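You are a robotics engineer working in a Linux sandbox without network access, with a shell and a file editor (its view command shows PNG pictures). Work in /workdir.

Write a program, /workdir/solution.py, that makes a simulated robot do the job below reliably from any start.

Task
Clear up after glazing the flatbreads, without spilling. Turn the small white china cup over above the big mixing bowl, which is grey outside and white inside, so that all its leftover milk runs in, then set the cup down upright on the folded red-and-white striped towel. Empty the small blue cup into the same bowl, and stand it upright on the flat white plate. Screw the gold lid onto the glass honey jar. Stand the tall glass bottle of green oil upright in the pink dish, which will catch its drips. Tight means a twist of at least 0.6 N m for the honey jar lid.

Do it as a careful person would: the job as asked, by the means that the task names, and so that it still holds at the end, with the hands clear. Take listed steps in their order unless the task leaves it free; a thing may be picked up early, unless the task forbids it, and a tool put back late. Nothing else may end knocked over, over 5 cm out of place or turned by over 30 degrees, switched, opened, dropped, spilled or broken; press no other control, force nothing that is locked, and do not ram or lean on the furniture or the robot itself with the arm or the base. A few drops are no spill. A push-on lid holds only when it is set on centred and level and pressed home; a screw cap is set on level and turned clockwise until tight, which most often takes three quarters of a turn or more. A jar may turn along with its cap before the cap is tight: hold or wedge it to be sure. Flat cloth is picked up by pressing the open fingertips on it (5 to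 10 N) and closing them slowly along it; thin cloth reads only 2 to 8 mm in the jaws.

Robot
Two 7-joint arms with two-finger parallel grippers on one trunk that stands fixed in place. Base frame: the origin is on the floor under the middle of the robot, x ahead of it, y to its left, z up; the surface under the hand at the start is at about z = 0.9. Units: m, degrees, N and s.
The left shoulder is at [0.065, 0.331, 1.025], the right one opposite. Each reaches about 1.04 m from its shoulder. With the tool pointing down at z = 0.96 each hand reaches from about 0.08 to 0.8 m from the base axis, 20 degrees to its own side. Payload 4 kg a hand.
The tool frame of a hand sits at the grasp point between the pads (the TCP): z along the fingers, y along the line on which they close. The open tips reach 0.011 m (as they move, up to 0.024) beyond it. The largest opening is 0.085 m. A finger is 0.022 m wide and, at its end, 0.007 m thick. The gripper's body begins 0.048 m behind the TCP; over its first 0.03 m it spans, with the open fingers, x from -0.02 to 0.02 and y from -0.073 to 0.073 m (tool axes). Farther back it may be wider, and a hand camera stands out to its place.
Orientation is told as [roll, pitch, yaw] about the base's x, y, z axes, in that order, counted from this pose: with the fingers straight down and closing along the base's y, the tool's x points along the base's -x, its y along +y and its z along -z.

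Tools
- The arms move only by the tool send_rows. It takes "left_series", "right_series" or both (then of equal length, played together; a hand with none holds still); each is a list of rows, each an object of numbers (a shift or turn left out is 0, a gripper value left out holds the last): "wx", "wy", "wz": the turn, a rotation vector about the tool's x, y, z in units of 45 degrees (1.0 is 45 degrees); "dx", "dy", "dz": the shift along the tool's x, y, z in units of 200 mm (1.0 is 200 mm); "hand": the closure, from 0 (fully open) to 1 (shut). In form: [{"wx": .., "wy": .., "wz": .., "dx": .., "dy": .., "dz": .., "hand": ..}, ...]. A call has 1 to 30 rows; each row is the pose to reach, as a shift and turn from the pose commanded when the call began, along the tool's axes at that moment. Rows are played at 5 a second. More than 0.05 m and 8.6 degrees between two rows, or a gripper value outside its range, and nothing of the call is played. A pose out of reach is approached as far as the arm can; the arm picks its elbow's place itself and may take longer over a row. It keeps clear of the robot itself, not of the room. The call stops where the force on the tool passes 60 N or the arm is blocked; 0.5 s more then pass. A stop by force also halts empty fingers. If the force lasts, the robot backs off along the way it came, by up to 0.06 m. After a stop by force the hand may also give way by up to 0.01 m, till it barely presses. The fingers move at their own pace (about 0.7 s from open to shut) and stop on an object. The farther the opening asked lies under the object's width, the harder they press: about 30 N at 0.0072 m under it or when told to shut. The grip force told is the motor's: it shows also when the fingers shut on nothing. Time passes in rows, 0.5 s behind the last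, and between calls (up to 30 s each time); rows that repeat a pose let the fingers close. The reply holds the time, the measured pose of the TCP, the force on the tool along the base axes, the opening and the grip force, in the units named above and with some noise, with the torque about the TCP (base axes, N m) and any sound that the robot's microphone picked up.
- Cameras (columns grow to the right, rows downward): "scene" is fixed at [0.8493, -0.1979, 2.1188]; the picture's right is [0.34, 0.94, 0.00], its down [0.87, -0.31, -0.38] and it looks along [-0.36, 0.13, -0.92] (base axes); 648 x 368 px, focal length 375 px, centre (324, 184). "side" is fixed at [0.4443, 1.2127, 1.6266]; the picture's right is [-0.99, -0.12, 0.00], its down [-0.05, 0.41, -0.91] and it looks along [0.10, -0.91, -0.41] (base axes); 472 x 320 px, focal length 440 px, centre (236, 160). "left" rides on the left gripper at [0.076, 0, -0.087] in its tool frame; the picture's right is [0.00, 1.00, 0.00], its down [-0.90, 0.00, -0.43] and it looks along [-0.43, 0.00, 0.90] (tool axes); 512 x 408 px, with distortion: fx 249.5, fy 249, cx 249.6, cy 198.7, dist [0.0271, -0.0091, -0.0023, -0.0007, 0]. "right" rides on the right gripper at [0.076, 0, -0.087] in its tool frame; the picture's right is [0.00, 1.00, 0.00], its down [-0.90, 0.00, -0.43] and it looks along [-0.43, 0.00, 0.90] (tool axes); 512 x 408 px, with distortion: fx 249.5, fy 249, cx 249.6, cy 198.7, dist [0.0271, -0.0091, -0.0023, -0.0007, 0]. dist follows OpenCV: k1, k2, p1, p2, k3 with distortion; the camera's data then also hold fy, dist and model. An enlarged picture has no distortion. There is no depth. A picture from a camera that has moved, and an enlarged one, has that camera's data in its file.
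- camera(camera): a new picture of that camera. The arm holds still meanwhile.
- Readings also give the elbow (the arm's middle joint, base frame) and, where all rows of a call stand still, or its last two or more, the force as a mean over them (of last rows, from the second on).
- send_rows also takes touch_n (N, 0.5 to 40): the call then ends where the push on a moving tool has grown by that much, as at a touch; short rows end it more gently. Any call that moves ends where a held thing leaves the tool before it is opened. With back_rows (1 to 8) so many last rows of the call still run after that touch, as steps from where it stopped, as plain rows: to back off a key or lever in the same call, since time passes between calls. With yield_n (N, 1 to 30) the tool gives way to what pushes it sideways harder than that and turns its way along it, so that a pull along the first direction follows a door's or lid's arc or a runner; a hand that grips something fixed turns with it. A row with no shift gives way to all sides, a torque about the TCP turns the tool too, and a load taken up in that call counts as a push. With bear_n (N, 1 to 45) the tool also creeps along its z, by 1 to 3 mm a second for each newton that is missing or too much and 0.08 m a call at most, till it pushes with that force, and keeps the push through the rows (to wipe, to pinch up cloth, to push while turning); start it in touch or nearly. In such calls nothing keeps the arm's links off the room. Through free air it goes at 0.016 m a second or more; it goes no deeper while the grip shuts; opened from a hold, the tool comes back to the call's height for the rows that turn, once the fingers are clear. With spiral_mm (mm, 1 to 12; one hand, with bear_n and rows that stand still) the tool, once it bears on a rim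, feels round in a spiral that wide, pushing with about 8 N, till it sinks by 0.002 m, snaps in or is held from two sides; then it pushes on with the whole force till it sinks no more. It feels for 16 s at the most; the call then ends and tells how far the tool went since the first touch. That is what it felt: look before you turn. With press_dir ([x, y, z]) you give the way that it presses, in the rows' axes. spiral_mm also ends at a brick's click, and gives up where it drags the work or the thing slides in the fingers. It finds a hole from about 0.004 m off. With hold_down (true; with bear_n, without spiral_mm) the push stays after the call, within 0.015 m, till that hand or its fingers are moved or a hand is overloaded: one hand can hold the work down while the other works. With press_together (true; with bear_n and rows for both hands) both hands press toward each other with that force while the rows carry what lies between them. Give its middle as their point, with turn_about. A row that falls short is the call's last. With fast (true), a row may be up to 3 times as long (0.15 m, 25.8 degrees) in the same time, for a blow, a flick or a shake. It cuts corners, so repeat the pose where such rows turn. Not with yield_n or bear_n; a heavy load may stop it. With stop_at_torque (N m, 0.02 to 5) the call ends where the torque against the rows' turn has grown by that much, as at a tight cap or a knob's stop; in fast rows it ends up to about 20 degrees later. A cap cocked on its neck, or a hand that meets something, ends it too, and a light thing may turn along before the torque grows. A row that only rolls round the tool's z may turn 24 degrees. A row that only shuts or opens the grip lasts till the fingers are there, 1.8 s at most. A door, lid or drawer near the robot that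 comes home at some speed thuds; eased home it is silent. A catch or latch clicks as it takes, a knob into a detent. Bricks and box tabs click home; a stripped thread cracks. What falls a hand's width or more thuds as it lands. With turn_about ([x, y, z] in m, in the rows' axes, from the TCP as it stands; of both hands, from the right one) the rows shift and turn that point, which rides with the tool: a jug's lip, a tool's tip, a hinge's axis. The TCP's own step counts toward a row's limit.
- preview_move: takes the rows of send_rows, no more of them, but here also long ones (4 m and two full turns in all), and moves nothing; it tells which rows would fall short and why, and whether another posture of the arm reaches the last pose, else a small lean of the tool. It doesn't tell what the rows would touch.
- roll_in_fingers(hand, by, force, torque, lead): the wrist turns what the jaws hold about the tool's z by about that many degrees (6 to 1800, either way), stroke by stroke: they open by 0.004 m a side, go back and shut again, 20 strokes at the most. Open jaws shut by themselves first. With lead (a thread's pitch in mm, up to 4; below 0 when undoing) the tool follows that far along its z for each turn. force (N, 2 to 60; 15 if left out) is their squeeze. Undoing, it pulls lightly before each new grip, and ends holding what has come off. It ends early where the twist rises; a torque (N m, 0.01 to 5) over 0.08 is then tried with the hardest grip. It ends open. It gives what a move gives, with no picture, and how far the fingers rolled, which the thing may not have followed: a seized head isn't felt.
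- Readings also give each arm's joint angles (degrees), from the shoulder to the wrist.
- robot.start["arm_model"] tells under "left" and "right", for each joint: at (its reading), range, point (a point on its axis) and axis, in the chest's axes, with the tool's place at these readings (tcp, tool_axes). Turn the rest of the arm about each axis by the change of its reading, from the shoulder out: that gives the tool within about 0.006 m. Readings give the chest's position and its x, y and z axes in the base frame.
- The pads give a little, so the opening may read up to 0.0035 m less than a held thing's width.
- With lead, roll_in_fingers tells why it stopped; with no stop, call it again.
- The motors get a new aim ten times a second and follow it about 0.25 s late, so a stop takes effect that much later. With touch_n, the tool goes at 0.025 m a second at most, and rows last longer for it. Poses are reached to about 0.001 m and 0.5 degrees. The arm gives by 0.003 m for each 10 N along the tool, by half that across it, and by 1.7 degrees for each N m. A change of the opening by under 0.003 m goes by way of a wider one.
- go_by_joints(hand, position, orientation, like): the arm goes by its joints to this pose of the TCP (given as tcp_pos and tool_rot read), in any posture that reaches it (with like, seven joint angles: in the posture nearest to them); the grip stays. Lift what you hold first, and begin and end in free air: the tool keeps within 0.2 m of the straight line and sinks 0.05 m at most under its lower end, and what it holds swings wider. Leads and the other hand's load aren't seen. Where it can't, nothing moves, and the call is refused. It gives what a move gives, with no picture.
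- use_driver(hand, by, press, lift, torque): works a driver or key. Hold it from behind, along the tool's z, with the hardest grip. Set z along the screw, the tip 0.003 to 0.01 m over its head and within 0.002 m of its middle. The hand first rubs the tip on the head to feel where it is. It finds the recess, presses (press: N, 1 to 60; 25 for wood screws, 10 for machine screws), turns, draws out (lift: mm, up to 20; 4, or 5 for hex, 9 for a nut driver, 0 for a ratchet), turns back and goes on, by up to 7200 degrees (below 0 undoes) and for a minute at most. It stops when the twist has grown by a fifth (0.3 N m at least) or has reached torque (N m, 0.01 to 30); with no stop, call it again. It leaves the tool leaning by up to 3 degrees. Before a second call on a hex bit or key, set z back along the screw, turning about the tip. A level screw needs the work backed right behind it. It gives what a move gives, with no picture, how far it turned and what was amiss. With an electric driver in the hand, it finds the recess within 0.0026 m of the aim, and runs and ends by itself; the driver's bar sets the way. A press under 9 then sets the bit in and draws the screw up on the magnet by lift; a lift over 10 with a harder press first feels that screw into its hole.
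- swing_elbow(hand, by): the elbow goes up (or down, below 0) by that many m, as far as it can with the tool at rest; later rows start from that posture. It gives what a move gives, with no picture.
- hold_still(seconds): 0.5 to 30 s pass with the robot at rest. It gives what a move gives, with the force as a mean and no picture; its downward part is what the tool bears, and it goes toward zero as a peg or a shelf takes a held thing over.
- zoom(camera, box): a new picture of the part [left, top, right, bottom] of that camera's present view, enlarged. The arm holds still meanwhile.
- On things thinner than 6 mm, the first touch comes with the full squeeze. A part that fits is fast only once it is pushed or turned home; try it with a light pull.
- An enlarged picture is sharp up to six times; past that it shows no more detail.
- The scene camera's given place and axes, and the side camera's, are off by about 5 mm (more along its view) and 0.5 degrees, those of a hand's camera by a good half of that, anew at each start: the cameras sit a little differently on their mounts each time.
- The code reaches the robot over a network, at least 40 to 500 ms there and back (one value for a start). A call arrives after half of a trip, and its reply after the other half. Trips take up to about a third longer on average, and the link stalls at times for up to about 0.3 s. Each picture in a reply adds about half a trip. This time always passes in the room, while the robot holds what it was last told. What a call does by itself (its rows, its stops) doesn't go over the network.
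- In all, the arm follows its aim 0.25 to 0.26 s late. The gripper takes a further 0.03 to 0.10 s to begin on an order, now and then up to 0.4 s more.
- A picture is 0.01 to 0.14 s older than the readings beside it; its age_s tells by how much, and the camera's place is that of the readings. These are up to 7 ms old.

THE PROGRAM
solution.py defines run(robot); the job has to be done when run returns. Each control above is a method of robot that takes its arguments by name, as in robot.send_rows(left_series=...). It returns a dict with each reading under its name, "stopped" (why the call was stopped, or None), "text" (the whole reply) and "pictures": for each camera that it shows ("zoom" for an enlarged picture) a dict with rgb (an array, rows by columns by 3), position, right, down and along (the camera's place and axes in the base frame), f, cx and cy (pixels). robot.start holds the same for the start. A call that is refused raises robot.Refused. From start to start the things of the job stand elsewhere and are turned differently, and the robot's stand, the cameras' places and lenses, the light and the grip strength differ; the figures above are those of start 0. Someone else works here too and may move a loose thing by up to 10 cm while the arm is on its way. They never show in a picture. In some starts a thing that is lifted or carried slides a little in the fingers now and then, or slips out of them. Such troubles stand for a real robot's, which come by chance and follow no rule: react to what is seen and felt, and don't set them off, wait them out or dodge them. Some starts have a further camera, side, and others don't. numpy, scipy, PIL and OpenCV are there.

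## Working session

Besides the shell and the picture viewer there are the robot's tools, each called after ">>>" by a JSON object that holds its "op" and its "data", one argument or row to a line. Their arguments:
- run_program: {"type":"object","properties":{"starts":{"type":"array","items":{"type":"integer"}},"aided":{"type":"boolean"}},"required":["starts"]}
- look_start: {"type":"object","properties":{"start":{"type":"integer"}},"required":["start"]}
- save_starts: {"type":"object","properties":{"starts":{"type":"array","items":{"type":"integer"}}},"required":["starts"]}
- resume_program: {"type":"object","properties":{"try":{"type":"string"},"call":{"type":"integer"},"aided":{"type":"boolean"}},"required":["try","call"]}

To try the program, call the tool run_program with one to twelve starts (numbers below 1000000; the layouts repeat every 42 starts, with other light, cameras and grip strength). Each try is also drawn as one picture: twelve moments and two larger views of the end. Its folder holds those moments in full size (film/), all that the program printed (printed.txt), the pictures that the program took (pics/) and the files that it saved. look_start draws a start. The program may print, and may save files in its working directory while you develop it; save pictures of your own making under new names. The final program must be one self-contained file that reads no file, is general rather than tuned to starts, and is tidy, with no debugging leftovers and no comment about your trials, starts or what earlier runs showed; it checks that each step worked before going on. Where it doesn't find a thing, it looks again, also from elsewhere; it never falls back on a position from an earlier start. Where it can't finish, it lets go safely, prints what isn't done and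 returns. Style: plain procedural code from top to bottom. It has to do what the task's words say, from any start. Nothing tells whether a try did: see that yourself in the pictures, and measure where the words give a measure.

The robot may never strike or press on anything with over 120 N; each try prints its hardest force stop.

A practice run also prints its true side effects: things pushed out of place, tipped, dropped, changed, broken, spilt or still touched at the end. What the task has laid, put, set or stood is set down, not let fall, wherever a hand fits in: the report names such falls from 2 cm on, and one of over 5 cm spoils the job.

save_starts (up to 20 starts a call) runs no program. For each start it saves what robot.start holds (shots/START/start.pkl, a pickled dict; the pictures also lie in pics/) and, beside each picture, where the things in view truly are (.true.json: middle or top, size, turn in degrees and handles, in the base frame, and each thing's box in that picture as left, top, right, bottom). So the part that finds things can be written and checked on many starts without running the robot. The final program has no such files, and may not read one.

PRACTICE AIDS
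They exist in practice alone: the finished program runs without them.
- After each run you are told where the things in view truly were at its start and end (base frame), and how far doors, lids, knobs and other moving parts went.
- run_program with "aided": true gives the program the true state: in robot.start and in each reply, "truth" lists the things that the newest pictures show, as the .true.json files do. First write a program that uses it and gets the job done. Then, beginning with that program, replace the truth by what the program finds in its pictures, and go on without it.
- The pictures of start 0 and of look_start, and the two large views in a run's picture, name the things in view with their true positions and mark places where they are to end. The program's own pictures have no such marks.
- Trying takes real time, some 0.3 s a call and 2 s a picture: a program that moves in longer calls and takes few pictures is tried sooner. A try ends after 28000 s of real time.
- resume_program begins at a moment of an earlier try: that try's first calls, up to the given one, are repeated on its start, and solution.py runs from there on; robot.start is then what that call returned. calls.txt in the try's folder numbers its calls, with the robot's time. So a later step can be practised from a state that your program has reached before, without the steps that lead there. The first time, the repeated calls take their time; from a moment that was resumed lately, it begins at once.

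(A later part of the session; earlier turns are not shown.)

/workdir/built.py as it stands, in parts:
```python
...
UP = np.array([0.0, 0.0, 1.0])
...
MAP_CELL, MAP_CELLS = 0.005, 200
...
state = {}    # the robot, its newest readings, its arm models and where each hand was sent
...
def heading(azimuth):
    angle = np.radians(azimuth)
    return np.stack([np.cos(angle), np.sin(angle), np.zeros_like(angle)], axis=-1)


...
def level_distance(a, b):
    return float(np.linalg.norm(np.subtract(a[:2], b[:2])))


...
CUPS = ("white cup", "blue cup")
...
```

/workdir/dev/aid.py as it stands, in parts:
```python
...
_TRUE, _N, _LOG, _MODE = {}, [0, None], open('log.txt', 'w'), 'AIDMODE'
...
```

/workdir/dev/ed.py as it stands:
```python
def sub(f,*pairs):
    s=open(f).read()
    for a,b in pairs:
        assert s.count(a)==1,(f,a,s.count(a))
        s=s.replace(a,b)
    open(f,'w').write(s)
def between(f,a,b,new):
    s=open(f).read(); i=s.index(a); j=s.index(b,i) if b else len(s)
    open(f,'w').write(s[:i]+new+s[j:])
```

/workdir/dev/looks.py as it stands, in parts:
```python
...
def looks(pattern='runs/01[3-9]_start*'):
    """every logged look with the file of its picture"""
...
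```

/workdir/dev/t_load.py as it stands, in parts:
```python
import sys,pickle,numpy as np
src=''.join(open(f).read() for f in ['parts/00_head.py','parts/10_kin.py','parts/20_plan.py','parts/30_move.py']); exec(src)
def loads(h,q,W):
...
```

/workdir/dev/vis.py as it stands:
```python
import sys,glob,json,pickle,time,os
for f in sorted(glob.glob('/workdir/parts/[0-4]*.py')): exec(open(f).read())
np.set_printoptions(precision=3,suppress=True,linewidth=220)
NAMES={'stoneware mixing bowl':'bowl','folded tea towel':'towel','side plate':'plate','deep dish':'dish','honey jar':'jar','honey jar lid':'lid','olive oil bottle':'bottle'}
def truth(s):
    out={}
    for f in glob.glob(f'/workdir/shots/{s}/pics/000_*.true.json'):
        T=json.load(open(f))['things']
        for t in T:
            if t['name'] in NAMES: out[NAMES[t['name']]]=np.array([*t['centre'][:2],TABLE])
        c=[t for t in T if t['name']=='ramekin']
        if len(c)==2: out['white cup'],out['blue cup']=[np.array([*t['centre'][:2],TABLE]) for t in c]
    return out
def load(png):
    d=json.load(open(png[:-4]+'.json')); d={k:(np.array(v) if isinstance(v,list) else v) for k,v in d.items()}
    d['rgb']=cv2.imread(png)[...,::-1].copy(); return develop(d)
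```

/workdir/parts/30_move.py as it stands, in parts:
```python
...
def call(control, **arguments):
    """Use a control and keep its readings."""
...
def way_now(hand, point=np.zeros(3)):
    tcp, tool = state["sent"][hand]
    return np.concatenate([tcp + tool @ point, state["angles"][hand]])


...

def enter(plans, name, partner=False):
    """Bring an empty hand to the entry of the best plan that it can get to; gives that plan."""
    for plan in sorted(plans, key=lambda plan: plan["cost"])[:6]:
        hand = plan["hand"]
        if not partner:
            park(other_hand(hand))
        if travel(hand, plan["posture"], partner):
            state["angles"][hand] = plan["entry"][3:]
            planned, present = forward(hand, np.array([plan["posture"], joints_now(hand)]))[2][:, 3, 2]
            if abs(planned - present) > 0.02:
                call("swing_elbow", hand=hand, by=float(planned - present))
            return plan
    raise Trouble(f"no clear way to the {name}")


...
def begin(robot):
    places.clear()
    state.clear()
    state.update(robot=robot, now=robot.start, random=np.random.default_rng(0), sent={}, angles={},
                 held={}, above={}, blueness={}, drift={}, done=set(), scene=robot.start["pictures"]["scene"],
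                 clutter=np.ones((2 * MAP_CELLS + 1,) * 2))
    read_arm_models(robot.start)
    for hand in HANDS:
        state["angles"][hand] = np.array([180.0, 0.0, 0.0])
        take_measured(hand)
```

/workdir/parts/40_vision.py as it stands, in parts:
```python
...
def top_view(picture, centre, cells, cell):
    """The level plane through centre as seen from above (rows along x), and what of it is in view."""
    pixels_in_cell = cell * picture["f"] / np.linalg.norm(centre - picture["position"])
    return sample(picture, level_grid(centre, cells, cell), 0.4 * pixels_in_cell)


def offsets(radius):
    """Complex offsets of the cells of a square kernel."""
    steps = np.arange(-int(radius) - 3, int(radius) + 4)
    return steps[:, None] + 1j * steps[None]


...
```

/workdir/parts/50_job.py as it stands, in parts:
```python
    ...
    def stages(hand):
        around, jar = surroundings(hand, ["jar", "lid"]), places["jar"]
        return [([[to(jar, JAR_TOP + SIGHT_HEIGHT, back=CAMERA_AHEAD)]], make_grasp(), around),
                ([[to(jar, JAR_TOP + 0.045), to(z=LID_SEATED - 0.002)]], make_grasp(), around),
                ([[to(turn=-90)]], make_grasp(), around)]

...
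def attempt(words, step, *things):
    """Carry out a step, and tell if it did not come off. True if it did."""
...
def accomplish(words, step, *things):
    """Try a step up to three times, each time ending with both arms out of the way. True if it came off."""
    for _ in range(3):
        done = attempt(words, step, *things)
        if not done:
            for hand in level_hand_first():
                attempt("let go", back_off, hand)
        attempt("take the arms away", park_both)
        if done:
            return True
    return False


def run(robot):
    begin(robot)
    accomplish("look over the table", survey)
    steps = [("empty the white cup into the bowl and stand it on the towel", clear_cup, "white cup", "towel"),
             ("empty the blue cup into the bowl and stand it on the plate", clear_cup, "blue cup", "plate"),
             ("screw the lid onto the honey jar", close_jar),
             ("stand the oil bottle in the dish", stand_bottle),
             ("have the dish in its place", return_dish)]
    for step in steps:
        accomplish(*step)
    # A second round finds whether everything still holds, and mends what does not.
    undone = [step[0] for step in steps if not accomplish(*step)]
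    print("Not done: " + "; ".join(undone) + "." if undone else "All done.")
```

View /workdir/v/a.png

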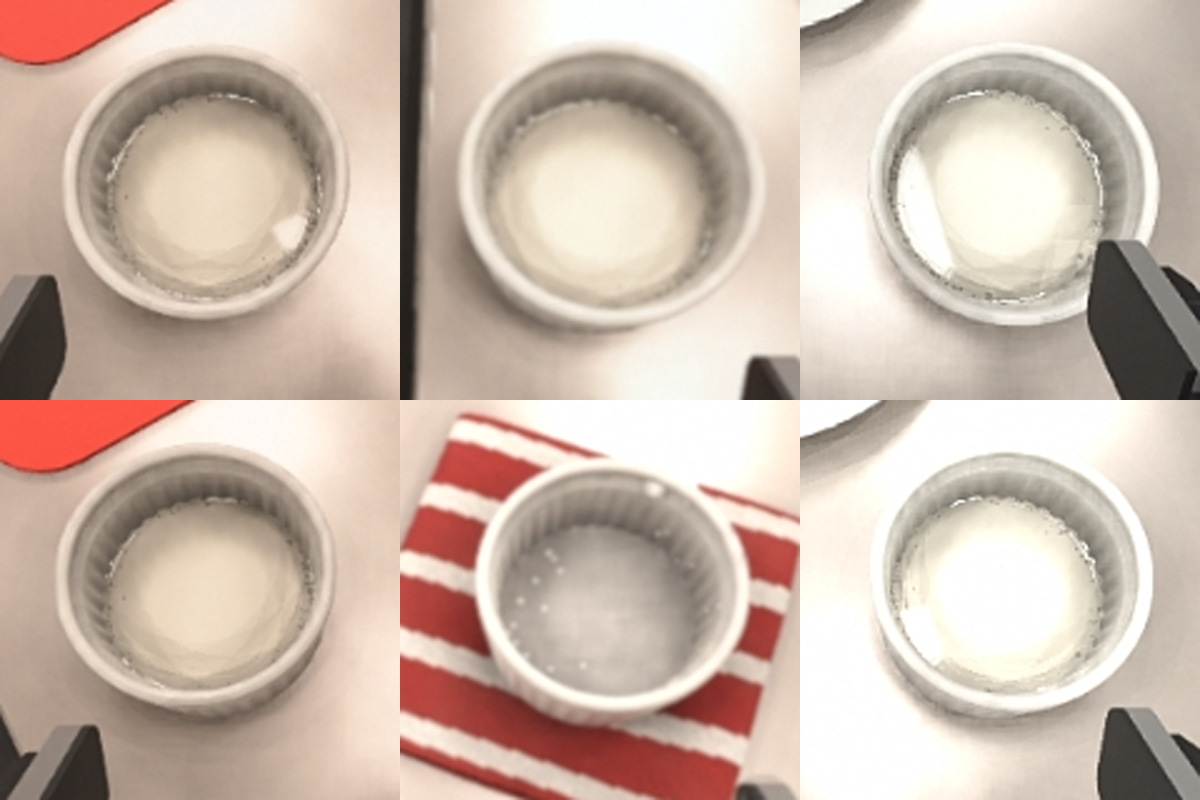

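```bash
cd /workdir; cat > dev/t_milk.py <<'EOF'
exec(open('/workdir/dev/looks.py').read())
import collections
A=[d for d in looks('runs/01[34]_start*') if 'cup' in d['name'] and d['cam']=='sceneZ' and d['score']>0.6]
R=collections.defaultdict(list)
for d in A:
    t=min((d['truth'][c] for c in CUPS),key=lambda q:level_distance(q,d['place']))
    if level_distance(t,d['place'])>0.035: continue
    p=load(d['file']); foot=np.array([*d['place'][:2],t[2]]); empty=t[2]>0.903
    def med(h,a,b):
        v,_=top_view(p,foot+h*UP,50,0.001); r=np.abs(offsets(47)); m=(r>=a)&(r<b); return np.median(np.log(v[m]),axis=0)
    inner,rim=med(0.018,0,14),med(0.045,39,44)
    R[empty].append((round(float(inner[1]-inner[2]-rim[1]+rim[2]),3),round(float(inner[1]-rim[1]),2),round(float(inner[1]-inner[2]),3),d['s'],d['name'][0]))
for k,v in R.items():
    print('empty' if k else 'full',len(v))
    for j in range(3): print('  ',np.percentile([x[j] for x in v],[0,5,25,50,75,95,100]))
EOF
python3 dev/t_milk.py
```

```text
full 82
   [-0.056 -0.026  0.005  0.022  0.032  0.041  0.054]
   [0.08  0.1   0.13  0.255 0.347 0.39  0.43 ]
   [-0.063 -0.035  0.013  0.022  0.026  0.03   0.033]
empty 29
   [-0.013 -0.011 -0.006 -0.002  0.017  0.032  0.043]
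   [-0.19  -0.182 -0.13   0.03   0.09   0.16   0.17 ]
   [-0.03  -0.025 -0.021 -0.018  0.011  0.017  0.023]
```

```bash
cd /workdir; cat > /tmp/e5.py <<'EOF'
exec(open('/workdir/dev/ed.py').read())
P='/workdir/parts/'
sub(P+'30_move.py',
('''def enter(plans, name, partner=False):
    """Bring an empty hand to the entry of the best plan that it can get to; gives that plan."""
    for plan in sorted(plans, key=lambda plan: plan["cost"])[:6]:
        hand = plan["hand"]
''','''def distrust(plan, name):
    """Extra cost of a plan that resembles ones that have gone wrong, so that a new try differs."""
    return sum(8 + 12 * (np.linalg.norm(heading(azimuth) - heading(plan["entry"][3])) < 0.4)
               for what, hand, azimuth in state["missed"] if (what, hand) == (name, plan["hand"]))


def enter(plans, name, partner=False):
    """Bring an empty hand to the entry of the best plan that it can get to; gives that plan."""
    for plan in sorted(plans, key=lambda plan: plan["cost"] + distrust(plan, name))[:6]:
        hand = plan["hand"]
        state["entered"] = [(name, hand, plan["entry"][3])]
'''),
('''    state.update(robot=robot, now=robot.start, random=np.random.default_rng(0), sent={}, angles={},
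                 held={}, above={}, blueness={}, drift={}, done=set(), scene=robot.start["pictures"]["scene"],
                 clutter=np.ones((2 * MAP_CELLS + 1,) * 2))
''','''    state.update(robot=robot, now=robot.start, random=np.random.default_rng(0), sent={}, angles={},
                 held={}, above={}, blueness={}, drift={}, done=set(), missed=[],
                 scene=robot.start["pictures"]["scene"], clutter=np.ones((2 * MAP_CELLS + 1,) * 2))
'''))
sub(P+'50_job.py',
('''    """Try a step up to three times, each time ending with both arms out of the way. True if it came off."""
    for _ in range(3):
        done = attempt(words, step, *things)
        if not done:
''','''    """Try a step several times, each time ending with both arms out of the way. True if it came off."""
    for _ in range(5):
        state["entered"] = []
        done = attempt(words, step, *things)
        if not done:
            state["missed"] += state["entered"]
'''))
sub('/workdir/dev/aid.py',
('''def run(robot):''','''_advance0, _POUR = advance, [False]


def advance(hand, stages, what):
    if '(pour)' in what or '(near target)' in what and _POUR[0]:
        _POUR[0] = '(pour)' in what
        r = call('hold_still', seconds=2)
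        mean = {k: v for k, v in r.items() if 'mean' in k and hand in k}
        call('camera', camera=hand)
        with open('milk.jsonl', 'a') as f:
            print(json.dumps(dict(n=_N[0], before=_POUR[0], what=what, way=way_now(hand, stages[0][1]['point']).tolist(), F=r[hand + '_contact_force'], mean=mean)), file=f)
    return _advance0(hand, stages, what)


def run(robot):'''))
EOF
python3 /tmp/e5.py && ./build.sh log && dev/all.sh 0,8,17,27
```

```text
start 0 OK   cpu 11 sim 247 (joints 80) calls 95 pics 67 white:r237/40 blue :r231/40 lid:r69 jar:l22 bottl:l34
start 17 OK   cpu 14 sim 311 (joints 110) calls 118 pics 75 white:r241/40 blue :r226/40 lid:r59 jar:l37 dish:l58 bottl:l39 dish:l23
start 8 OK   cpu 13 sim 330 (joints 117) calls 124 pics 80 white:r238/40 blue :r236/40 lid:r57 jar:l21 bottl:l23 dish:l27 bottl:l38 dish:l18
start 27 OK   cpu 14 sim 305 (joints 101) calls 116 pics 75 white:r231/40 blue :r233/40 lid:r59 jar:l40 dish:r50 bottl:r38 dish:r28
```

>>> {"op": "run_program", "data": {
  "starts": [141,5023,5063,5040,145,146,147,152,154,155,157,160],
  "aided": true
}}

```text
start 141: the program ran to its end; ended at 411 s after 197 calls; force stops 0; side effects: spilled 7 ml or g; something was spilt; picture: runs/022_start141/film.png
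truly, at the start (base frame, m): ramekin middle [0.363, 0.238, 0.923], turned 44.0 degrees; stoneware mixing bowl middle [0.695, -0.231, 0.962], turned 129.0 degrees; folded tea towel middle [0.379, -0.016, 0.908], turned -161.0 degrees; ramekin middle [0.535, 0.269, 0.923], turned 75.0 degrees; side plate middle [0.82, 0.122, 0.91], turned 180.0 degrees; honey jar middle [0.308, -0.498, 0.948], turned -123.0 degrees; olive oil bottle middle [0.706, 0.318, 1.096], turned 113.0 degrees; deep dish middle [0.899, 0.343, 0.92], turned 13.0 degrees; red dough scraper middle [0.347, 0.378, 0.903], turned -177.0 degrees; honey jar lid middle [0.28, -0.188, 0.907], turned 180.0 degrees
truly, at the end (base frame, m): ramekin middle [0.383, -0.016, 0.94], turned 129.0 degrees; stoneware mixing bowl middle [0.695, -0.231, 0.962], turned 129.0 degrees; folded tea towel middle [0.379, -0.016, 0.908], turned -161.0 degrees; ramekin middle [0.829, 0.111, 0.929], turned 68.0 degrees; side plate middle [0.82, 0.122, 0.91], turned 180.0 degrees; honey jar middle [0.307, -0.498, 0.948], turned -169.0 degrees; olive oil bottle middle [0.898, 0.327, 1.101], turned 103.0 degrees; deep dish middle [0.899, 0.343, 0.92], turned 13.0 degrees; honey jar lid middle [0.307, -0.498, 0.993], turned -173.0 degrees
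truly, parts that move: fifth steel cupboard door turns from 0 (shut) to 100 (open) degrees: 0 at the start, 0 to 0 on the way, 0 at the end
Trying to empty the white cup into the bowl and stand it on the towel: the right hand fell short (stopped in row 13 (right hand): the held thing left the tool; the commanded pose is now the measured one).
All done.
blueness {'bottle': np.float32(0.049), 'dish': np.float32(0.043), 'bowl': np.float32(0.083), 'towel': np.float32(0.024), 'plate': np.float32(0.215), 'jar': np.float32(0.253), 'lid': np.float32(0.03), 'blue cup': np.float32(0.421), 'white cup': np.float32(0.03)} cpu 35

start 5023: the program ran to its end; ended at 362 s after 176 calls; force stops 0; side effects: none; picture: runs/022_start5023/film.png
truly, at the start (base frame, m): ramekin middle [0.342, 0.192, 0.923], turned -82.0 degrees; stoneware mixing bowl middle [0.757, -0.344, 0.962], turned -83.0 degrees; folded tea towel middle [0.326, -0.058, 0.908], turned -15.0 degrees; ramekin middle [0.624, 0.145, 0.923], turned 7.0 degrees; side plate middle [0.918, -0.068, 0.91], turned -177.0 degrees; honey jar middle [0.461, -0.44, 0.948], turned 65.0 degrees; olive oil bottle middle [0.552, 0.319, 1.096], turned 62.0 degrees; deep dish middle [0.876, 0.252, 0.92], turned 80.0 degrees; red dough scraper middle [0.397, 0.323, 0.903], turned -177.0 degrees; honey jar lid middle [0.33, -0.243, 0.907], turned 180.0 degrees
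truly, at the end (base frame, m): ramekin middle [0.332, -0.057, 0.94], turned -8.0 degrees; stoneware mixing bowl middle [0.757, -0.344, 0.962], turned -83.0 degrees; folded tea towel middle [0.326, -0.058, 0.908], turned -15.0 degrees; ramekin middle [0.915, -0.063, 0.929], turned -19.0 degrees; side plate middle [0.918, -0.068, 0.91], turned -177.0 degrees; honey jar middle [0.462, -0.44, 0.948], turned 34.0 degrees; olive oil bottle middle [0.873, 0.251, 1.101], turned 16.0 degrees; deep dish middle [0.876, 0.252, 0.92], turned 80.0 degrees; honey jar lid middle [0.462, -0.44, 0.993], turned -171.0 degrees
All done.
blueness {'bottle': np.float32(0.018), 'dish': np.float32(0.014), 'bowl': np.float32(0.16), 'towel': np.float32(0.024), 'plate': np.float32(0.216), 'jar': np.float32(0.138), 'lid': np.float32(0.012), 'white cup': np.float32(0.023), 'blue cup': np.float32(0.272)} cpu 25

start 5063: the program ran to its end; ended at 383 s after 220 calls; force stops 0; side effects: none; picture: runs/022_start5063/film.png
truly, at the start (base frame, m): ramekin middle [0.36, 0.159, 0.923], turned -45.0 degrees; stoneware mixing bowl middle [0.749, -0.23, 0.962], turned 170.0 degrees; folded tea towel middle [0.336, -0.065, 0.908], turned -16.0 degrees; ramekin middle [0.534, 0.07, 0.923], turned -147.0 degrees; side plate middle [0.855, 0.06, 0.91], turned 180.0 degrees; honey jar middle [0.417, -0.526, 0.948], turned -156.0 degrees; olive oil bottle middle [0.623, 0.319, 1.096], turned -122.0 degrees; deep dish middle [0.94, 0.294, 0.92], turned -179.0 degrees; red dough scraper middle [0.382, 0.316, 0.903], turned -177.0 degrees; honey jar lid middle [0.315, -0.25, 0.907], turned 180.0 degrees
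truly, at the end (base frame, m): ramekin middle [0.342, -0.053, 0.94], turned -4.0 degrees; stoneware mixing bowl middle [0.749, -0.23, 0.962], turned 170.0 degrees; folded tea towel middle [0.336, -0.065, 0.908], turned -16.0 degrees; ramekin middle [0.842, 0.059, 0.929], turned -134.0 degrees; side plate middle [0.855, 0.06, 0.91], turned 180.0 degrees; honey jar middle [0.417, -0.527, 0.948], turned 172.0 degrees; olive oil bottle middle [0.936, 0.292, 1.101], turned -91.0 degrees; deep dish middle [0.942, 0.293, 0.92], turned 176.0 degrees; honey jar lid middle [0.417, -0.527, 0.993], turned -173.0 degrees
All done.
blueness {'bottle': np.float32(0.129), 'dish': np.float32(0.127), 'bowl': np.float32(0.548), 'towel': np.float32(0.071), 'plate': np.float32(0.389), 'jar': np.float32(0.122), 'lid': np.float32(0.011), 'blue cup': np.float32(0.408), 'white cup': np.float32(0.074)} cpu 33

start 5040: the program ran to its end; ended at 383 s after 182 calls; force stops 0; side effects: none; picture: runs/022_start5040/film.png
truly, at the start (base frame, m): ramekin middle [0.29, 0.182, 0.923], turned 41.0 degrees; stoneware mixing bowl middle [0.689, -0.322, 0.962], turned -94.0 degrees; folded tea towel middle [0.423, -0.208, 0.908], turned -131.0 degrees; ramekin middle [0.488, 0.114, 0.923], turned 132.0 degrees; side plate middle [0.827, 0.042, 0.91], turned -161.0 degrees; honey jar middle [0.42, -0.545, 0.948], turned -129.0 degrees; olive oil bottle middle [0.48, 0.353, 1.096], turned 34.0 degrees; deep dish middle [0.747, 0.284, 0.92], turned -88.0 degrees; red dough scraper middle [0.308, 0.316, 0.903], turned -177.0 degrees; honey jar lid middle [0.241, -0.25, 0.907], turned 180.0 degrees
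truly, at the end (base frame, m): ramekin middle [0.423, -0.206, 0.94], turned 55.0 degrees; stoneware mixing bowl middle [0.689, -0.322, 0.962], turned -94.0 degrees; folded tea towel middle [0.423, -0.208, 0.908], turned -131.0 degrees; ramekin middle [0.826, 0.031, 0.929], turned 120.0 degrees; side plate middle [0.827, 0.042, 0.91], turned -161.0 degrees; honey jar middle [0.422, -0.549, 0.948], turned -159.0 degrees; olive oil bottle middle [0.758, 0.272, 1.101], turned 18.0 degrees; deep dish middle [0.747, 0.284, 0.92], turned -88.0 degrees; honey jar lid middle [0.422, -0.549, 0.993], turned -130.0 degrees
All done.
blueness {'bottle': np.float32(0.041), 'dish': np.float32(0.045), 'bowl': np.float32(0.285), 'towel': np.float32(0.087), 'plate': np.float32(0.221), 'jar': np.float32(0.191), 'lid': np.float32(0.075), 'white cup': np.float32(0.054), 'blue cup': np.float32(0.327)} cpu 26

start 145: the program ran to its end; ended at 426 s after 208 calls; force stops 0; side effects: none; picture: runs/022_start145/film.png
truly, at the start (base frame, m): ramekin middle [0.278, 0.132, 0.923], turned -103.0 degrees; stoneware mixing bowl middle [0.706, -0.335, 0.962], turned -158.0 degrees; folded tea towel middle [0.329, -0.096, 0.908], turned 103.0 degrees; ramekin middle [0.628, 0.099, 0.923], turned 141.0 degrees; side plate middle [0.82, 0.013, 0.91], turned 180.0 degrees; honey jar middle [0.468, -0.394, 0.948], turned -38.0 degrees; olive oil bottle middle [0.663, 0.261, 1.096], turned 89.0 degrees; deep dish middle [0.964, 0.238, 0.92], turned -96.0 degrees; red dough scraper middle [0.347, 0.269, 0.903], turned -177.0 degrees; honey jar lid middle [0.28, -0.297, 0.907], turned 180.0 degrees
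truly, at the end (base frame, m): ramekin middle [0.325, -0.097, 0.94], turned -64.0 degrees; stoneware mixing bowl middle [0.706, -0.335, 0.962], turned -158.0 degrees; folded tea towel middle [0.329, -0.096, 0.908], turned 103.0 degrees; ramekin middle [0.819, 0.001, 0.929], turned 153.0 degrees; side plate middle [0.82, 0.013, 0.91], turned 180.0 degrees; honey jar middle [0.472, -0.394, 0.948], turned -69.0 degrees; olive oil bottle middle [0.967, 0.226, 1.101], turned 53.0 degrees; deep dish middle [0.965, 0.236, 0.92], turned -104.0 degrees
All done.
blueness {'bottle': np.float32(0.06), 'dish': np.float32(0.069), 'bowl': np.float32(0.099), 'towel': np.float32(0.025), 'plate': np.float32(0.151), 'jar': np.float32(0.09), 'lid': np.float32(0.103), 'blue cup': np.float32(0.228), 'white cup': np.float32(0.033)} cpu 28

start 146: the program ran to its end; ended at 348 s after 197 calls; force stops 0; side effects: none; picture: runs/022_start146/film.png
truly, at the start (base frame, m): ramekin middle [0.297, 0.19, 0.923], turned 113.0 degrees; stoneware mixing bowl middle [0.647, -0.362, 0.962], turned 164.0 degrees; folded tea towel middle [0.279, -0.05, 0.908], turned -82.0 degrees; ramekin middle [0.609, 0.136, 0.923], turned 9.0 degrees; side plate middle [0.808, 0.0, 0.91], turned -101.0 degrees; honey jar middle [0.411, -0.31, 0.948], turned -33.0 degrees; olive oil bottle middle [0.522, 0.349, 1.096], turned 10.0 degrees; deep dish middle [0.873, 0.252, 0.92], turned 96.0 degrees; red dough scraper middle [0.313, 0.316, 0.903], turned -177.0 degrees; honey jar lid middle [0.246, -0.25, 0.907], turned 180.0 degrees
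truly, at the end (base frame, m): ramekin middle [0.275, -0.053, 0.94], turned 176.0 degrees; stoneware mixing bowl middle [0.647, -0.362, 0.962], turned 164.0 degrees; folded tea towel middle [0.279, -0.05, 0.908], turned -82.0 degrees; ramekin middle [0.799, -0.007, 0.929], turned 36.0 degrees; side plate middle [0.808, 0.0, 0.91], turned -101.0 degrees; honey jar middle [0.412, -0.311, 0.948], turned -63.0 degrees; olive oil bottle middle [0.865, 0.248, 1.101], turned 71.0 degrees; deep dish middle [0.873, 0.252, 0.92], turned 96.0 degrees
Trying to empty the blue cup into the bowl and stand it on the plate: the right hand fell short (stopped in row 10 (right hand): the held thing left the tool; the commanded pose is now the measured one).
All done.
blueness {'bottle': np.float32(0.078), 'dish': np.float32(0.075), 'bowl': np.float32(0.603), 'towel': np.float32(0.045), 'plate': np.float32(0.407), 'jar': np.float32(0.184), 'lid': np.float32(0.027), 'blue cup': np.float32(0.443), 'white cup': np.float32(0.049)} cpu 29

start 147: the program ran to its end; ended at 379 s after 209 calls; force stops 0; side effects: none; picture: runs/022_start147/film.png
truly, at the start (base frame, m): ramekin middle [0.309, 0.145, 0.923], turned -9.0 degrees; stoneware mixing bowl middle [0.599, -0.238, 0.962], turned 2.0 degrees; folded tea towel middle [0.32, -0.093, 0.908], turned 131.0 degrees; ramekin middle [0.455, 0.238, 0.923], turned 58.0 degrees; side plate middle [0.861, -0.019, 0.91], turned 92.0 degrees; honey jar middle [0.319, -0.421, 0.948], turned -100.0 degrees; olive oil bottle middle [0.619, 0.357, 1.096], turned 122.0 degrees; deep dish middle [0.793, 0.25, 0.92], turned 159.0 degrees; honey jar lid middle [0.235, -0.25, 0.907], turned 180.0 degrees; red dough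 scraper middle [0.302, 0.316, 0.903], turned -177.0 degrees
truly, at the end (base frame, m): ramekin middle [0.32, -0.111, 0.94], turned -37.0 degrees; stoneware mixing bowl middle [0.599, -0.238, 0.962], turned 2.0 degrees; folded tea towel middle [0.32, -0.093, 0.908], turned 131.0 degrees; ramekin middle [0.859, -0.022, 0.929], turned 98.0 degrees; side plate middle [0.861, -0.019, 0.91], turned 92.0 degrees; honey jar middle [0.326, -0.416, 0.948], turned -148.0 degrees; olive oil bottle middle [0.787, 0.249, 1.101], turned 105.0 degrees; deep dish middle [0.793, 0.25, 0.92], turned 159.0 degrees; honey jar lid middle [0.326, -0.416, 0.993], turned -148.0 degrees
truly, parts that move: fifth steel cupboard door turns from 0 (shut) to 100 (open) degrees: 0 at the start, 0 to 0 on the way, 0 at the end
All done.
blueness {'bottle': np.float32(0.027), 'dish': np.float32(0.045), 'bowl': np.float32(0.563), 'towel': np.float32(0.028), 'plate': np.float32(0.43), 'jar': np.float32(0.176), 'lid': np.float32(0.135), 'blue cup': np.float32(0.446), 'white cup': np.float32(0.013)} cpu 31

start 152: the program ran to its end; ended at 366 s after 197 calls; force stops 0; side effects: none; picture: runs/022_start152/film.png
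truly, at the start (base frame, m): ramekin middle [0.245, 0.238, 0.923], turned -45.0 degrees; stoneware mixing bowl middle [0.757, -0.184, 0.962], turned -111.0 degrees; folded tea towel middle [0.4, -0.025, 0.908], turned 176.0 degrees; ramekin middle [0.628, 0.178, 0.923], turned 18.0 degrees; side plate middle [0.866, 0.11, 0.91], turned 180.0 degrees; honey jar middle [0.421, -0.476, 0.948], turned -38.0 degrees; olive oil bottle middle [0.663, 0.419, 1.096], turned 40.0 degrees; deep dish middle [0.935, 0.323, 0.92], turned 1.0 degrees; red dough scraper middle [0.393, 0.366, 0.903], turned -177.0 degrees; honey jar lid middle [0.326, -0.2, 0.907], turned 180.0 degrees
truly, at the end (base frame, m): ramekin middle [0.384, -0.022, 0.94], turned -37.0 degrees; stoneware mixing bowl middle [0.757, -0.184, 0.962], turned -111.0 degrees; folded tea towel middle [0.4, -0.025, 0.908], turned 176.0 degrees; ramekin middle [0.866, 0.111, 0.929], turned 53.0 degrees; side plate middle [0.866, 0.11, 0.91], turned 180.0 degrees; honey jar middle [0.422, -0.477, 0.948], turned -68.0 degrees; olive oil bottle middle [0.944, 0.319, 1.101], turned -10.0 degrees; deep dish middle [0.938, 0.321, 0.92], turned -4.0 degrees; honey jar lid middle [0.422, -0.477, 0.993], turned -130.0 degrees
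truly, parts that move: fifth steel cupboard door turns from 0 (shut) to 100 (open) degrees: 0 at the start, 0 to 0 on the way, 0 at the end
All done.
blueness {'bottle': np.float32(0.022), 'dish': np.float32(0.018), 'bowl': np.float32(0.029), 'towel': np.float32(0.017), 'plate': np.float32(0.403), 'jar': np.float32(0.23), 'lid': np.float32(0.014), 'white cup': np.float32(0.006), 'blue cup': np.float32(0.53)} cpu 32

start 154: the program ran to its end; ended at 337 s after 196 calls; force stops 0; side effects: none; picture: runs/022_start154/film.png
truly, at the start (base frame, m): ramekin middle [0.3, 0.261, 0.923], turned -141.0 degrees; stoneware mixing bowl middle [0.601, -0.155, 0.962], turned -172.0 degrees; folded tea towel middle [0.32, 0.039, 0.908], turned -74.0 degrees; ramekin middle [0.52, 0.275, 0.923], turned -32.0 degrees; side plate middle [0.872, 0.032, 0.91], turned -1.0 degrees; honey jar middle [0.45, -0.366, 0.948], turned 4.0 degrees; olive oil bottle middle [0.564, 0.413, 1.096], turned 49.0 degrees; deep dish middle [0.811, 0.382, 0.92], turned 82.0 degrees; honey jar lid middle [0.241, -0.15, 0.907], turned 180.0 degrees
truly, at the end (base frame, m): ramekin middle [0.326, 0.044, 0.94], turned 174.0 degrees; stoneware mixing bowl middle [0.601, -0.155, 0.962], turned -172.0 degrees; folded tea towel middle [0.32, 0.039, 0.908], turned -74.0 degrees; ramekin middle [0.866, 0.028, 0.929], turned -4.0 degrees; side plate middle [0.872, 0.032, 0.91], turned -1.0 degrees; honey jar middle [0.451, -0.364, 0.948], turned -27.0 degrees; olive oil bottle middle [0.805, 0.374, 1.101], turned 33.0 degrees; deep dish middle [0.811, 0.382, 0.92], turned 82.0 degrees; red dough scraper middle [0.308, 0.416, 0.903], turned -177.0 degrees
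All done.
blueness {'bottle': np.float32(0.04), 'dish': np.float32(0.043), 'bowl': np.float32(0.497), 'towel': np.float32(0.043), 'plate': np.float32(0.359), 'jar': np.float32(0.28), 'lid': np.float32(0.125), 'blue cup': np.float32(0.408), 'white cup': np.float32(0.039)} cpu 28

start 155: the program ran to its end; ended at 390 s after 202 calls; force stops 0; side effects: none; picture: runs/022_start155/film.png
truly, at the start (base frame, m): ramekin middle [0.325, 0.174, 0.923], turned -21.0 degrees; stoneware mixing bowl middle [0.662, -0.243, 0.962], turned -33.0 degrees; folded tea towel middle [0.351, -0.08, 0.908], turned 99.0 degrees; ramekin middle [0.549, 0.132, 0.923], turned -101.0 degrees; side plate middle [0.82, 0.075, 0.91], turned 180.0 degrees; honey jar middle [0.373, -0.275, 0.948], turned -79.0 degrees; olive oil bottle middle [0.552, 0.282, 1.096], turned 100.0 degrees; deep dish middle [0.953, 0.306, 0.92], turned -10.0 degrees; honey jar lid middle [0.28, -0.235, 0.907], turned 180.0 degrees; red dough scraper middle [0.347, 0.331, 0.903], turned -177.0 degrees
truly, at the end (base frame, m): ramekin middle [0.341, -0.068, 0.94], turned 29.0 degrees; stoneware mixing bowl middle [0.662, -0.243, 0.962], turned -33.0 degrees; folded tea towel middle [0.351, -0.08, 0.908], turned 98.0 degrees; ramekin middle [0.82, 0.076, 0.929], turned -114.0 degrees; side plate middle [0.82, 0.075, 0.91], turned 180.0 degrees; honey jar middle [0.376, -0.275, 0.948], turned -112.0 degrees; olive oil bottle middle [0.942, 0.31, 1.101], turned 135.0 degrees; deep dish middle [0.948, 0.307, 0.92], turned -11.0 degrees
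truly, parts that move: fifth steel cupboard door turns from 0 (shut) to 100 (open) degrees: 0 at the start, 0 to 0 on the way, 0 at the end
All done.
blueness {'bottle': np.float32(0.038), 'dish': np.float32(0.036), 'bowl': np.float32(0.075), 'towel': np.float32(0.017), 'plate': np.float32(0.343), 'jar': np.float32(0.046), 'lid': np.float32(0.006), 'blue cup': np.float32(0.352), 'white cup': np.float32(0.023)} cpu 31

start 157: the program ran to its end; ended at 328 s after 179 calls; force stops 0; side effects: proving bowl was pushed out of place; picture: runs/022_start157/film.png
truly, at the start (base frame, m): ramekin middle [0.331, 0.221, 0.923], turned -138.0 degrees; stoneware mixing bowl middle [0.573, -0.027, 0.962], turned 87.0 degrees; folded tea towel middle [0.304, 0.023, 0.908], turned 124.0 degrees; ramekin middle [0.582, 0.236, 0.923], turned -30.0 degrees; side plate middle [0.839, 0.078, 0.91], turned -1.0 degrees; honey jar middle [0.601, -0.29, 0.948], turned 49.0 degrees; olive oil bottle middle [0.587, 0.429, 1.096], turned 169.0 degrees; deep dish middle [0.886, 0.365, 0.92], turned -170.0 degrees; honey jar lid middle [0.28, -0.143, 0.907], turned -180.0 degrees; red dough scraper middle [0.347, 0.423, 0.903], turned -177.0 degrees
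truly, at the end (base frame, m): ramekin middle [0.309, 0.024, 0.94], turned 178.0 degrees; stoneware mixing bowl middle [0.603, 0.02, 0.962], turned 104.0 degrees; folded tea towel middle [0.304, 0.023, 0.908], turned 124.0 degrees; ramekin middle [0.835, 0.072, 0.929], turned -49.0 degrees; side plate middle [0.839, 0.078, 0.91], turned -1.0 degrees; honey jar middle [0.603, -0.291, 0.948], turned 19.0 degrees; olive oil bottle middle [0.894, 0.357, 1.101], turned -162.0 degrees; deep dish middle [0.886, 0.365, 0.92], turned -170.0 degrees
All done.
blueness {'bottle': np.float32(0.049), 'dish': np.float32(0.04), 'bowl': np.float32(0.078), 'towel': np.float32(0.055), 'plate': np.float32(0.19), 'jar': np.float32(0.049), 'lid': np.float32(0.093), 'white cup': np.float32(0.056), 'blue cup': np.float32(0.252)} cpu 26

start 160: the program ran to its end; ended at 377 s after 206 calls; force stops 0; side effects: proving bowl was pushed out of place; picture: runs/022_start160/film.png
truly, at the start (base frame, m): ramekin middle [0.329, 0.22, 0.923], turned 34.0 degrees; stoneware mixing bowl middle [0.578, -0.213, 0.962], turned 84.0 degrees; folded tea towel middle [0.306, -0.009, 0.908], turned 100.0 degrees; ramekin middle [0.538, 0.105, 0.923], turned 165.0 degrees; side plate middle [0.859, 0.016, 0.91], turned -9.0 degrees; honey jar middle [0.512, -0.412, 0.948], turned 104.0 degrees; olive oil bottle middle [0.479, 0.433, 1.096], turned -71.0 degrees; deep dish middle [0.64, 0.267, 0.92], turned 84.0 degrees; red dough scraper middle [0.311, 0.366, 0.903], turned -177.0 degrees; honey jar lid middle [0.244, -0.2, 0.907], turned 180.0 degrees
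truly, at the end (base frame, m): ramekin middle [0.303, -0.021, 0.94], turned -5.0 degrees; stoneware mixing bowl middle [0.662, -0.117, 0.962], turned 145.0 degrees; folded tea towel middle [0.306, -0.009, 0.908], turned 100.0 degrees; ramekin middle [0.862, 0.015, 0.929], turned -173.0 degrees; side plate middle [0.859, 0.016, 0.91], turned -9.0 degrees; honey jar middle [0.514, -0.413, 0.948], turned -173.0 degrees; olive oil bottle middle [0.638, 0.256, 1.101], turned -105.0 degrees; deep dish middle [0.64, 0.267, 0.92], turned 84.0 degrees
Trying to screw the lid onto the honey jar: no clear way to the jar.
All done.
blueness {'bottle': np.float32(0.064), 'dish': np.float32(0.064), 'bowl': np.float32(0.038), 'towel': np.float32(0.033), 'plate': np.float32(0.241), 'jar': np.float32(0.114), 'lid': np.float32(0.066), 'white cup': np.float32(0.034), 'blue cup': np.float32(0.298)} cpu 26
```

```bash
cd /workdir; short(){ sed -E 's/ T \[[^]]*\]//; s/0\.([0-9]{3})[0-9]/.\1/g' | cut -c1-230; }; grep -n -m1 -B9 -A12 '!!!!' runs/022_start141/log.txt | short; echo; grep -n -E "MOVED|ENTER|!!!!|REFUSED" runs/022_start157/log.txt runs/022_start160/log.txt | cut -d/ -f2- | cut -c1-170
```

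```text
27-28 t46.0 go_to_posture/go_to_posture r 0 p [.311, .179, 1.013] r [0.0, 39.8, -90.2] F [0.7, 0.1, -0.1] w .085 q [8, 34, -65, 103, 25, 26, 12] 
28-== ENTER white cup right cost 357 [ 0.351  0.183  1.016 90.    40.     0.   ] [0.005 0.039 0.   ]
29-   look spot white cup right 29 err [ 1.6 -5.7] score 0.80 off 13
30-30 t47.9 carry_cup/close_in r 1 p [.324, .168, 1.0136] r [0.0, 40.0, -90.1] F [0.1, -0.2, 0.1] w .085 q [5, 35, -67, 103, 25, 27, 14] 
31-   look spot white cup right 31 err [ 1.3 -5.5] score 0.79 off 6
32-32 t50.4 clear_cup/carry_cup r 4 p [.325, .228, .979] r [-0.2, 39.9, -90.2] F [0.1, 0.0, -0.3] w 0.034 q [19, 39, -56, 97, 28, 24, 10] 
33-33 t53.6 clear_cup/carry_cup r 8 p [.326, .228, .942] r [-0.1, 40.0, -90.2] F [0.0, 0.3, 0.5] w 0.034 q [22, 41, -51, 100, 31, 18, 9] 
34-34 t55.1 grip/set_fingers r 1 p [0.327, .228, .942] r [0.1, 40.0, -90.1] F [-0.7, -0.8, 0.8] w .009 q [22, 41, -51, 100, 31, 18, 9] 
35-35 t58.6 clear_cup/carry_cup r 14 p [.325, .228, 1.0897] r [-0.1, 40.0, -90.1] F [-1.2, 0.8, 0.0] w 0.0 q [15, 34, -65, 85, 23, 41, 13] {'stopped': 'stopped in row 13 (right hand): the held thing left the tool; the commanded po
36:!!!! Trying to empty the white cup into the bowl and stand it on the towel: the right hand fell short (stopped in row 13 (right hand): the held thing left the tool; the commanded pose is now the measured one).
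37-36 t60.9 release/set_fingers r 1 p [.324, .228, 1.0894] r [-0.1, 40.0, -90.2] F [0.1, -0.1, -0.2] w 0.034 q [15, 34, -65, 86, 23, 41, 12] 
38-37 t62.8 attempt/back_off r 5 p [.324, .173, 1.1541] r [0.1, 40.0, -90.1] F [-0.6, 0.3, -0.5] w 0.034 q [2, 28, -75, 84, 16, 50, 18] 
39-38 t64.2 back_off/set_fingers r 1 p [.324, .173, 1.154] r [-0.1, 40.0, -90.2] F [0.7, -0.1, 0.8] w .085 q [2, 28, -75, 84, 16, 50, 18] 
40-39 t65.2 back_off/set_fingers l 1 p [.167, .556, 1.3083] r [-0.1, 18.1, -114.8] F [-0.1, -0.4, 0.6] w 0.085 q [-60, -15, 2, 72, 2, 105, -2] 
41-40 t68.1 go_to_posture/go_to_posture r 0 p [.509, -.333, 1.1894] r [6.9, 18.6, -164.3] F [0.5, -0.2, 0.6] w .085 q [-31, 7, -37, 78, 8, 77, 9] 
42-41 t70.8 go_to_posture/go_to_posture r 0 p [.166, -.555, 1.308] r [0.0, 18.0, 115.0] F [0.3, -0.2, -0.9] w .085 q [-62, -15, 1, 72, 1, 105, -1] 
43-   MOVED white cup [0.363, 0.238, 0.923] -> [0.317, 0.241, 0.923] tilt 0
44-   look spot bottle sceneZ 42 err [-9.1  7.9] score 0.93 off 29
45-   look spot towel sceneZ 43 err [-9.7  4.7] score 1.12 off 29
46-   look spot white cup sceneZ 44 err [-15.    8.2] score 0.69 off 34
47-   look spot bowl sceneZ 45 err [-4.7  4.4] score 0.74 off 24
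48-46 t81.7 go_to_posture/go_to_posture r 0 p [.487, -0.418, 1.1585] r [23.2, 27.1, 161.9] F [-0.4, -0.8, -0.7] w .085 q [-18, 7, -33, 90, 39, 78, -45] 

022_start157/log.txt:27:== ENTER white cup left cost 348 [   0.35     0.286    1.016 -105.      40.       0.   ] [ 0.005 -0.039  0.   ]
022_start157/log.txt:51:   MOVED white cup [0.395, 0.125, 1.085] -> [0.309, 0.024, 0.94] tilt 0
022_start157/log.txt:61:== ENTER blue cup left cost 343 [  0.525   0.27    1.016 -30.     40.      0.   ] [ 0.005 -0.039  0.   ]
022_start157/log.txt:87:   MOVED blue cup [0.723, 0.139, 1.083] -> [0.835, 0.072, 0.929] tilt 0
022_start157/log.txt:96:== ENTER lid right cost 64 [  0.223  -0.087   0.997 -45.      0.      0.   ] [0. 0. 0.]
022_start157/log.txt:124:== ENTER jar left cost 21 [  0.505  -0.271   1.003 -12.     80.      0.   ] [0. 0. 0.]
022_start157/log.txt:149:   MOVED bowl [0.573, -0.027, 0.962] -> [0.603, 0.02, 0.962] tilt 0
022_start157/log.txt:154:== ENTER bottle left cost 38 [  0.459   0.472   1.308 -20.     86.      0.   ] [0. 0. 0.]
022_start157/log.txt:179:!!!! All done.
022_start157/log.txt:180:!!!! blueness {'bottle': np.float32(0.049), 'dish': np.float32(0.04), 'bowl': np.float32(0.078), 'towel': np.float32(0.055), 'plate': np.float32(
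022_start160/log.txt:27:== ENTER white cup left cost 358 [  0.323   0.272   1.016 -90.     40.      0.   ] [ 0.005 -0.039  0.   ]
022_start160/log.txt:52:   MOVED white cup [0.344, 0.102, 1.083] -> [0.303, -0.021, 0.94] tilt 0
022_start160/log.txt:62:== ENTER blue cup left cost 346 [  0.492   0.15    1.016 -45.     40.      0.   ] [ 0.005 -0.039  0.   ]
022_start160/log.txt:87:   MOVED blue cup [0.73, 0.022, 1.085] -> [0.862, 0.015, 0.929] tilt 0
022_start160/log.txt:95:== ENTER lid right cost 77 [  0.313  -0.223   0.997 165.      0.      0.   ] [0. 0. 0.]
022_start160/log.txt:124:!!!! Trying to screw the lid onto the honey jar: no clear way to the jar.
022_start160/log.txt:131:   MOVED jar [0.512, -0.412, 0.948] -> [0.473, -0.383, 0.948] tilt 0
022_start160/log.txt:135:== ENTER jar right cost 40 [  0.495  -0.458   1.079 105.      0.      0.   ] [0. 0. 0.]
022_start160/log.txt:136:   MOVED lid [0.446, -0.372, 1.069] -> [0.473, -0.383, 0.993] tilt 0
022_start160/log.txt:152:REFUSED go_by_joints {'hand': 'left', 'position': [0.34890524071410733, -0.30375284372141126, 1.0029999999999997], 'orientation': [2.417221557912
022_start160/log.txt:155:== ENTER jar left cost 36 [  0.349  -0.304   1.003 -28.     80.      0.   ] [0. 0. 0.]
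022_start160/log.txt:181:   MOVED bowl [0.578, -0.213, 0.962] -> [0.662, -0.117, 0.962] tilt 0
022_start160/log.txt:182:   MOVED jar [0.473, -0.383, 0.948] -> [0.514, -0.413, 0.948] tilt 0
022_start160/log.txt:186:== ENTER bottle left cost 33 [ 0.346  0.435  1.308  0.    70.     0.   ] [0. 0. 0.]
022_start160/log.txt:211:!!!! All done.
022_start160/log.txt:212:!!!! blueness {'bottle': np.float32(0.064), 'dish': np.float32(0.064), 'bowl': np.float32(0.038), 'towel': np.float32(0.033), 'plate': np.float32
```

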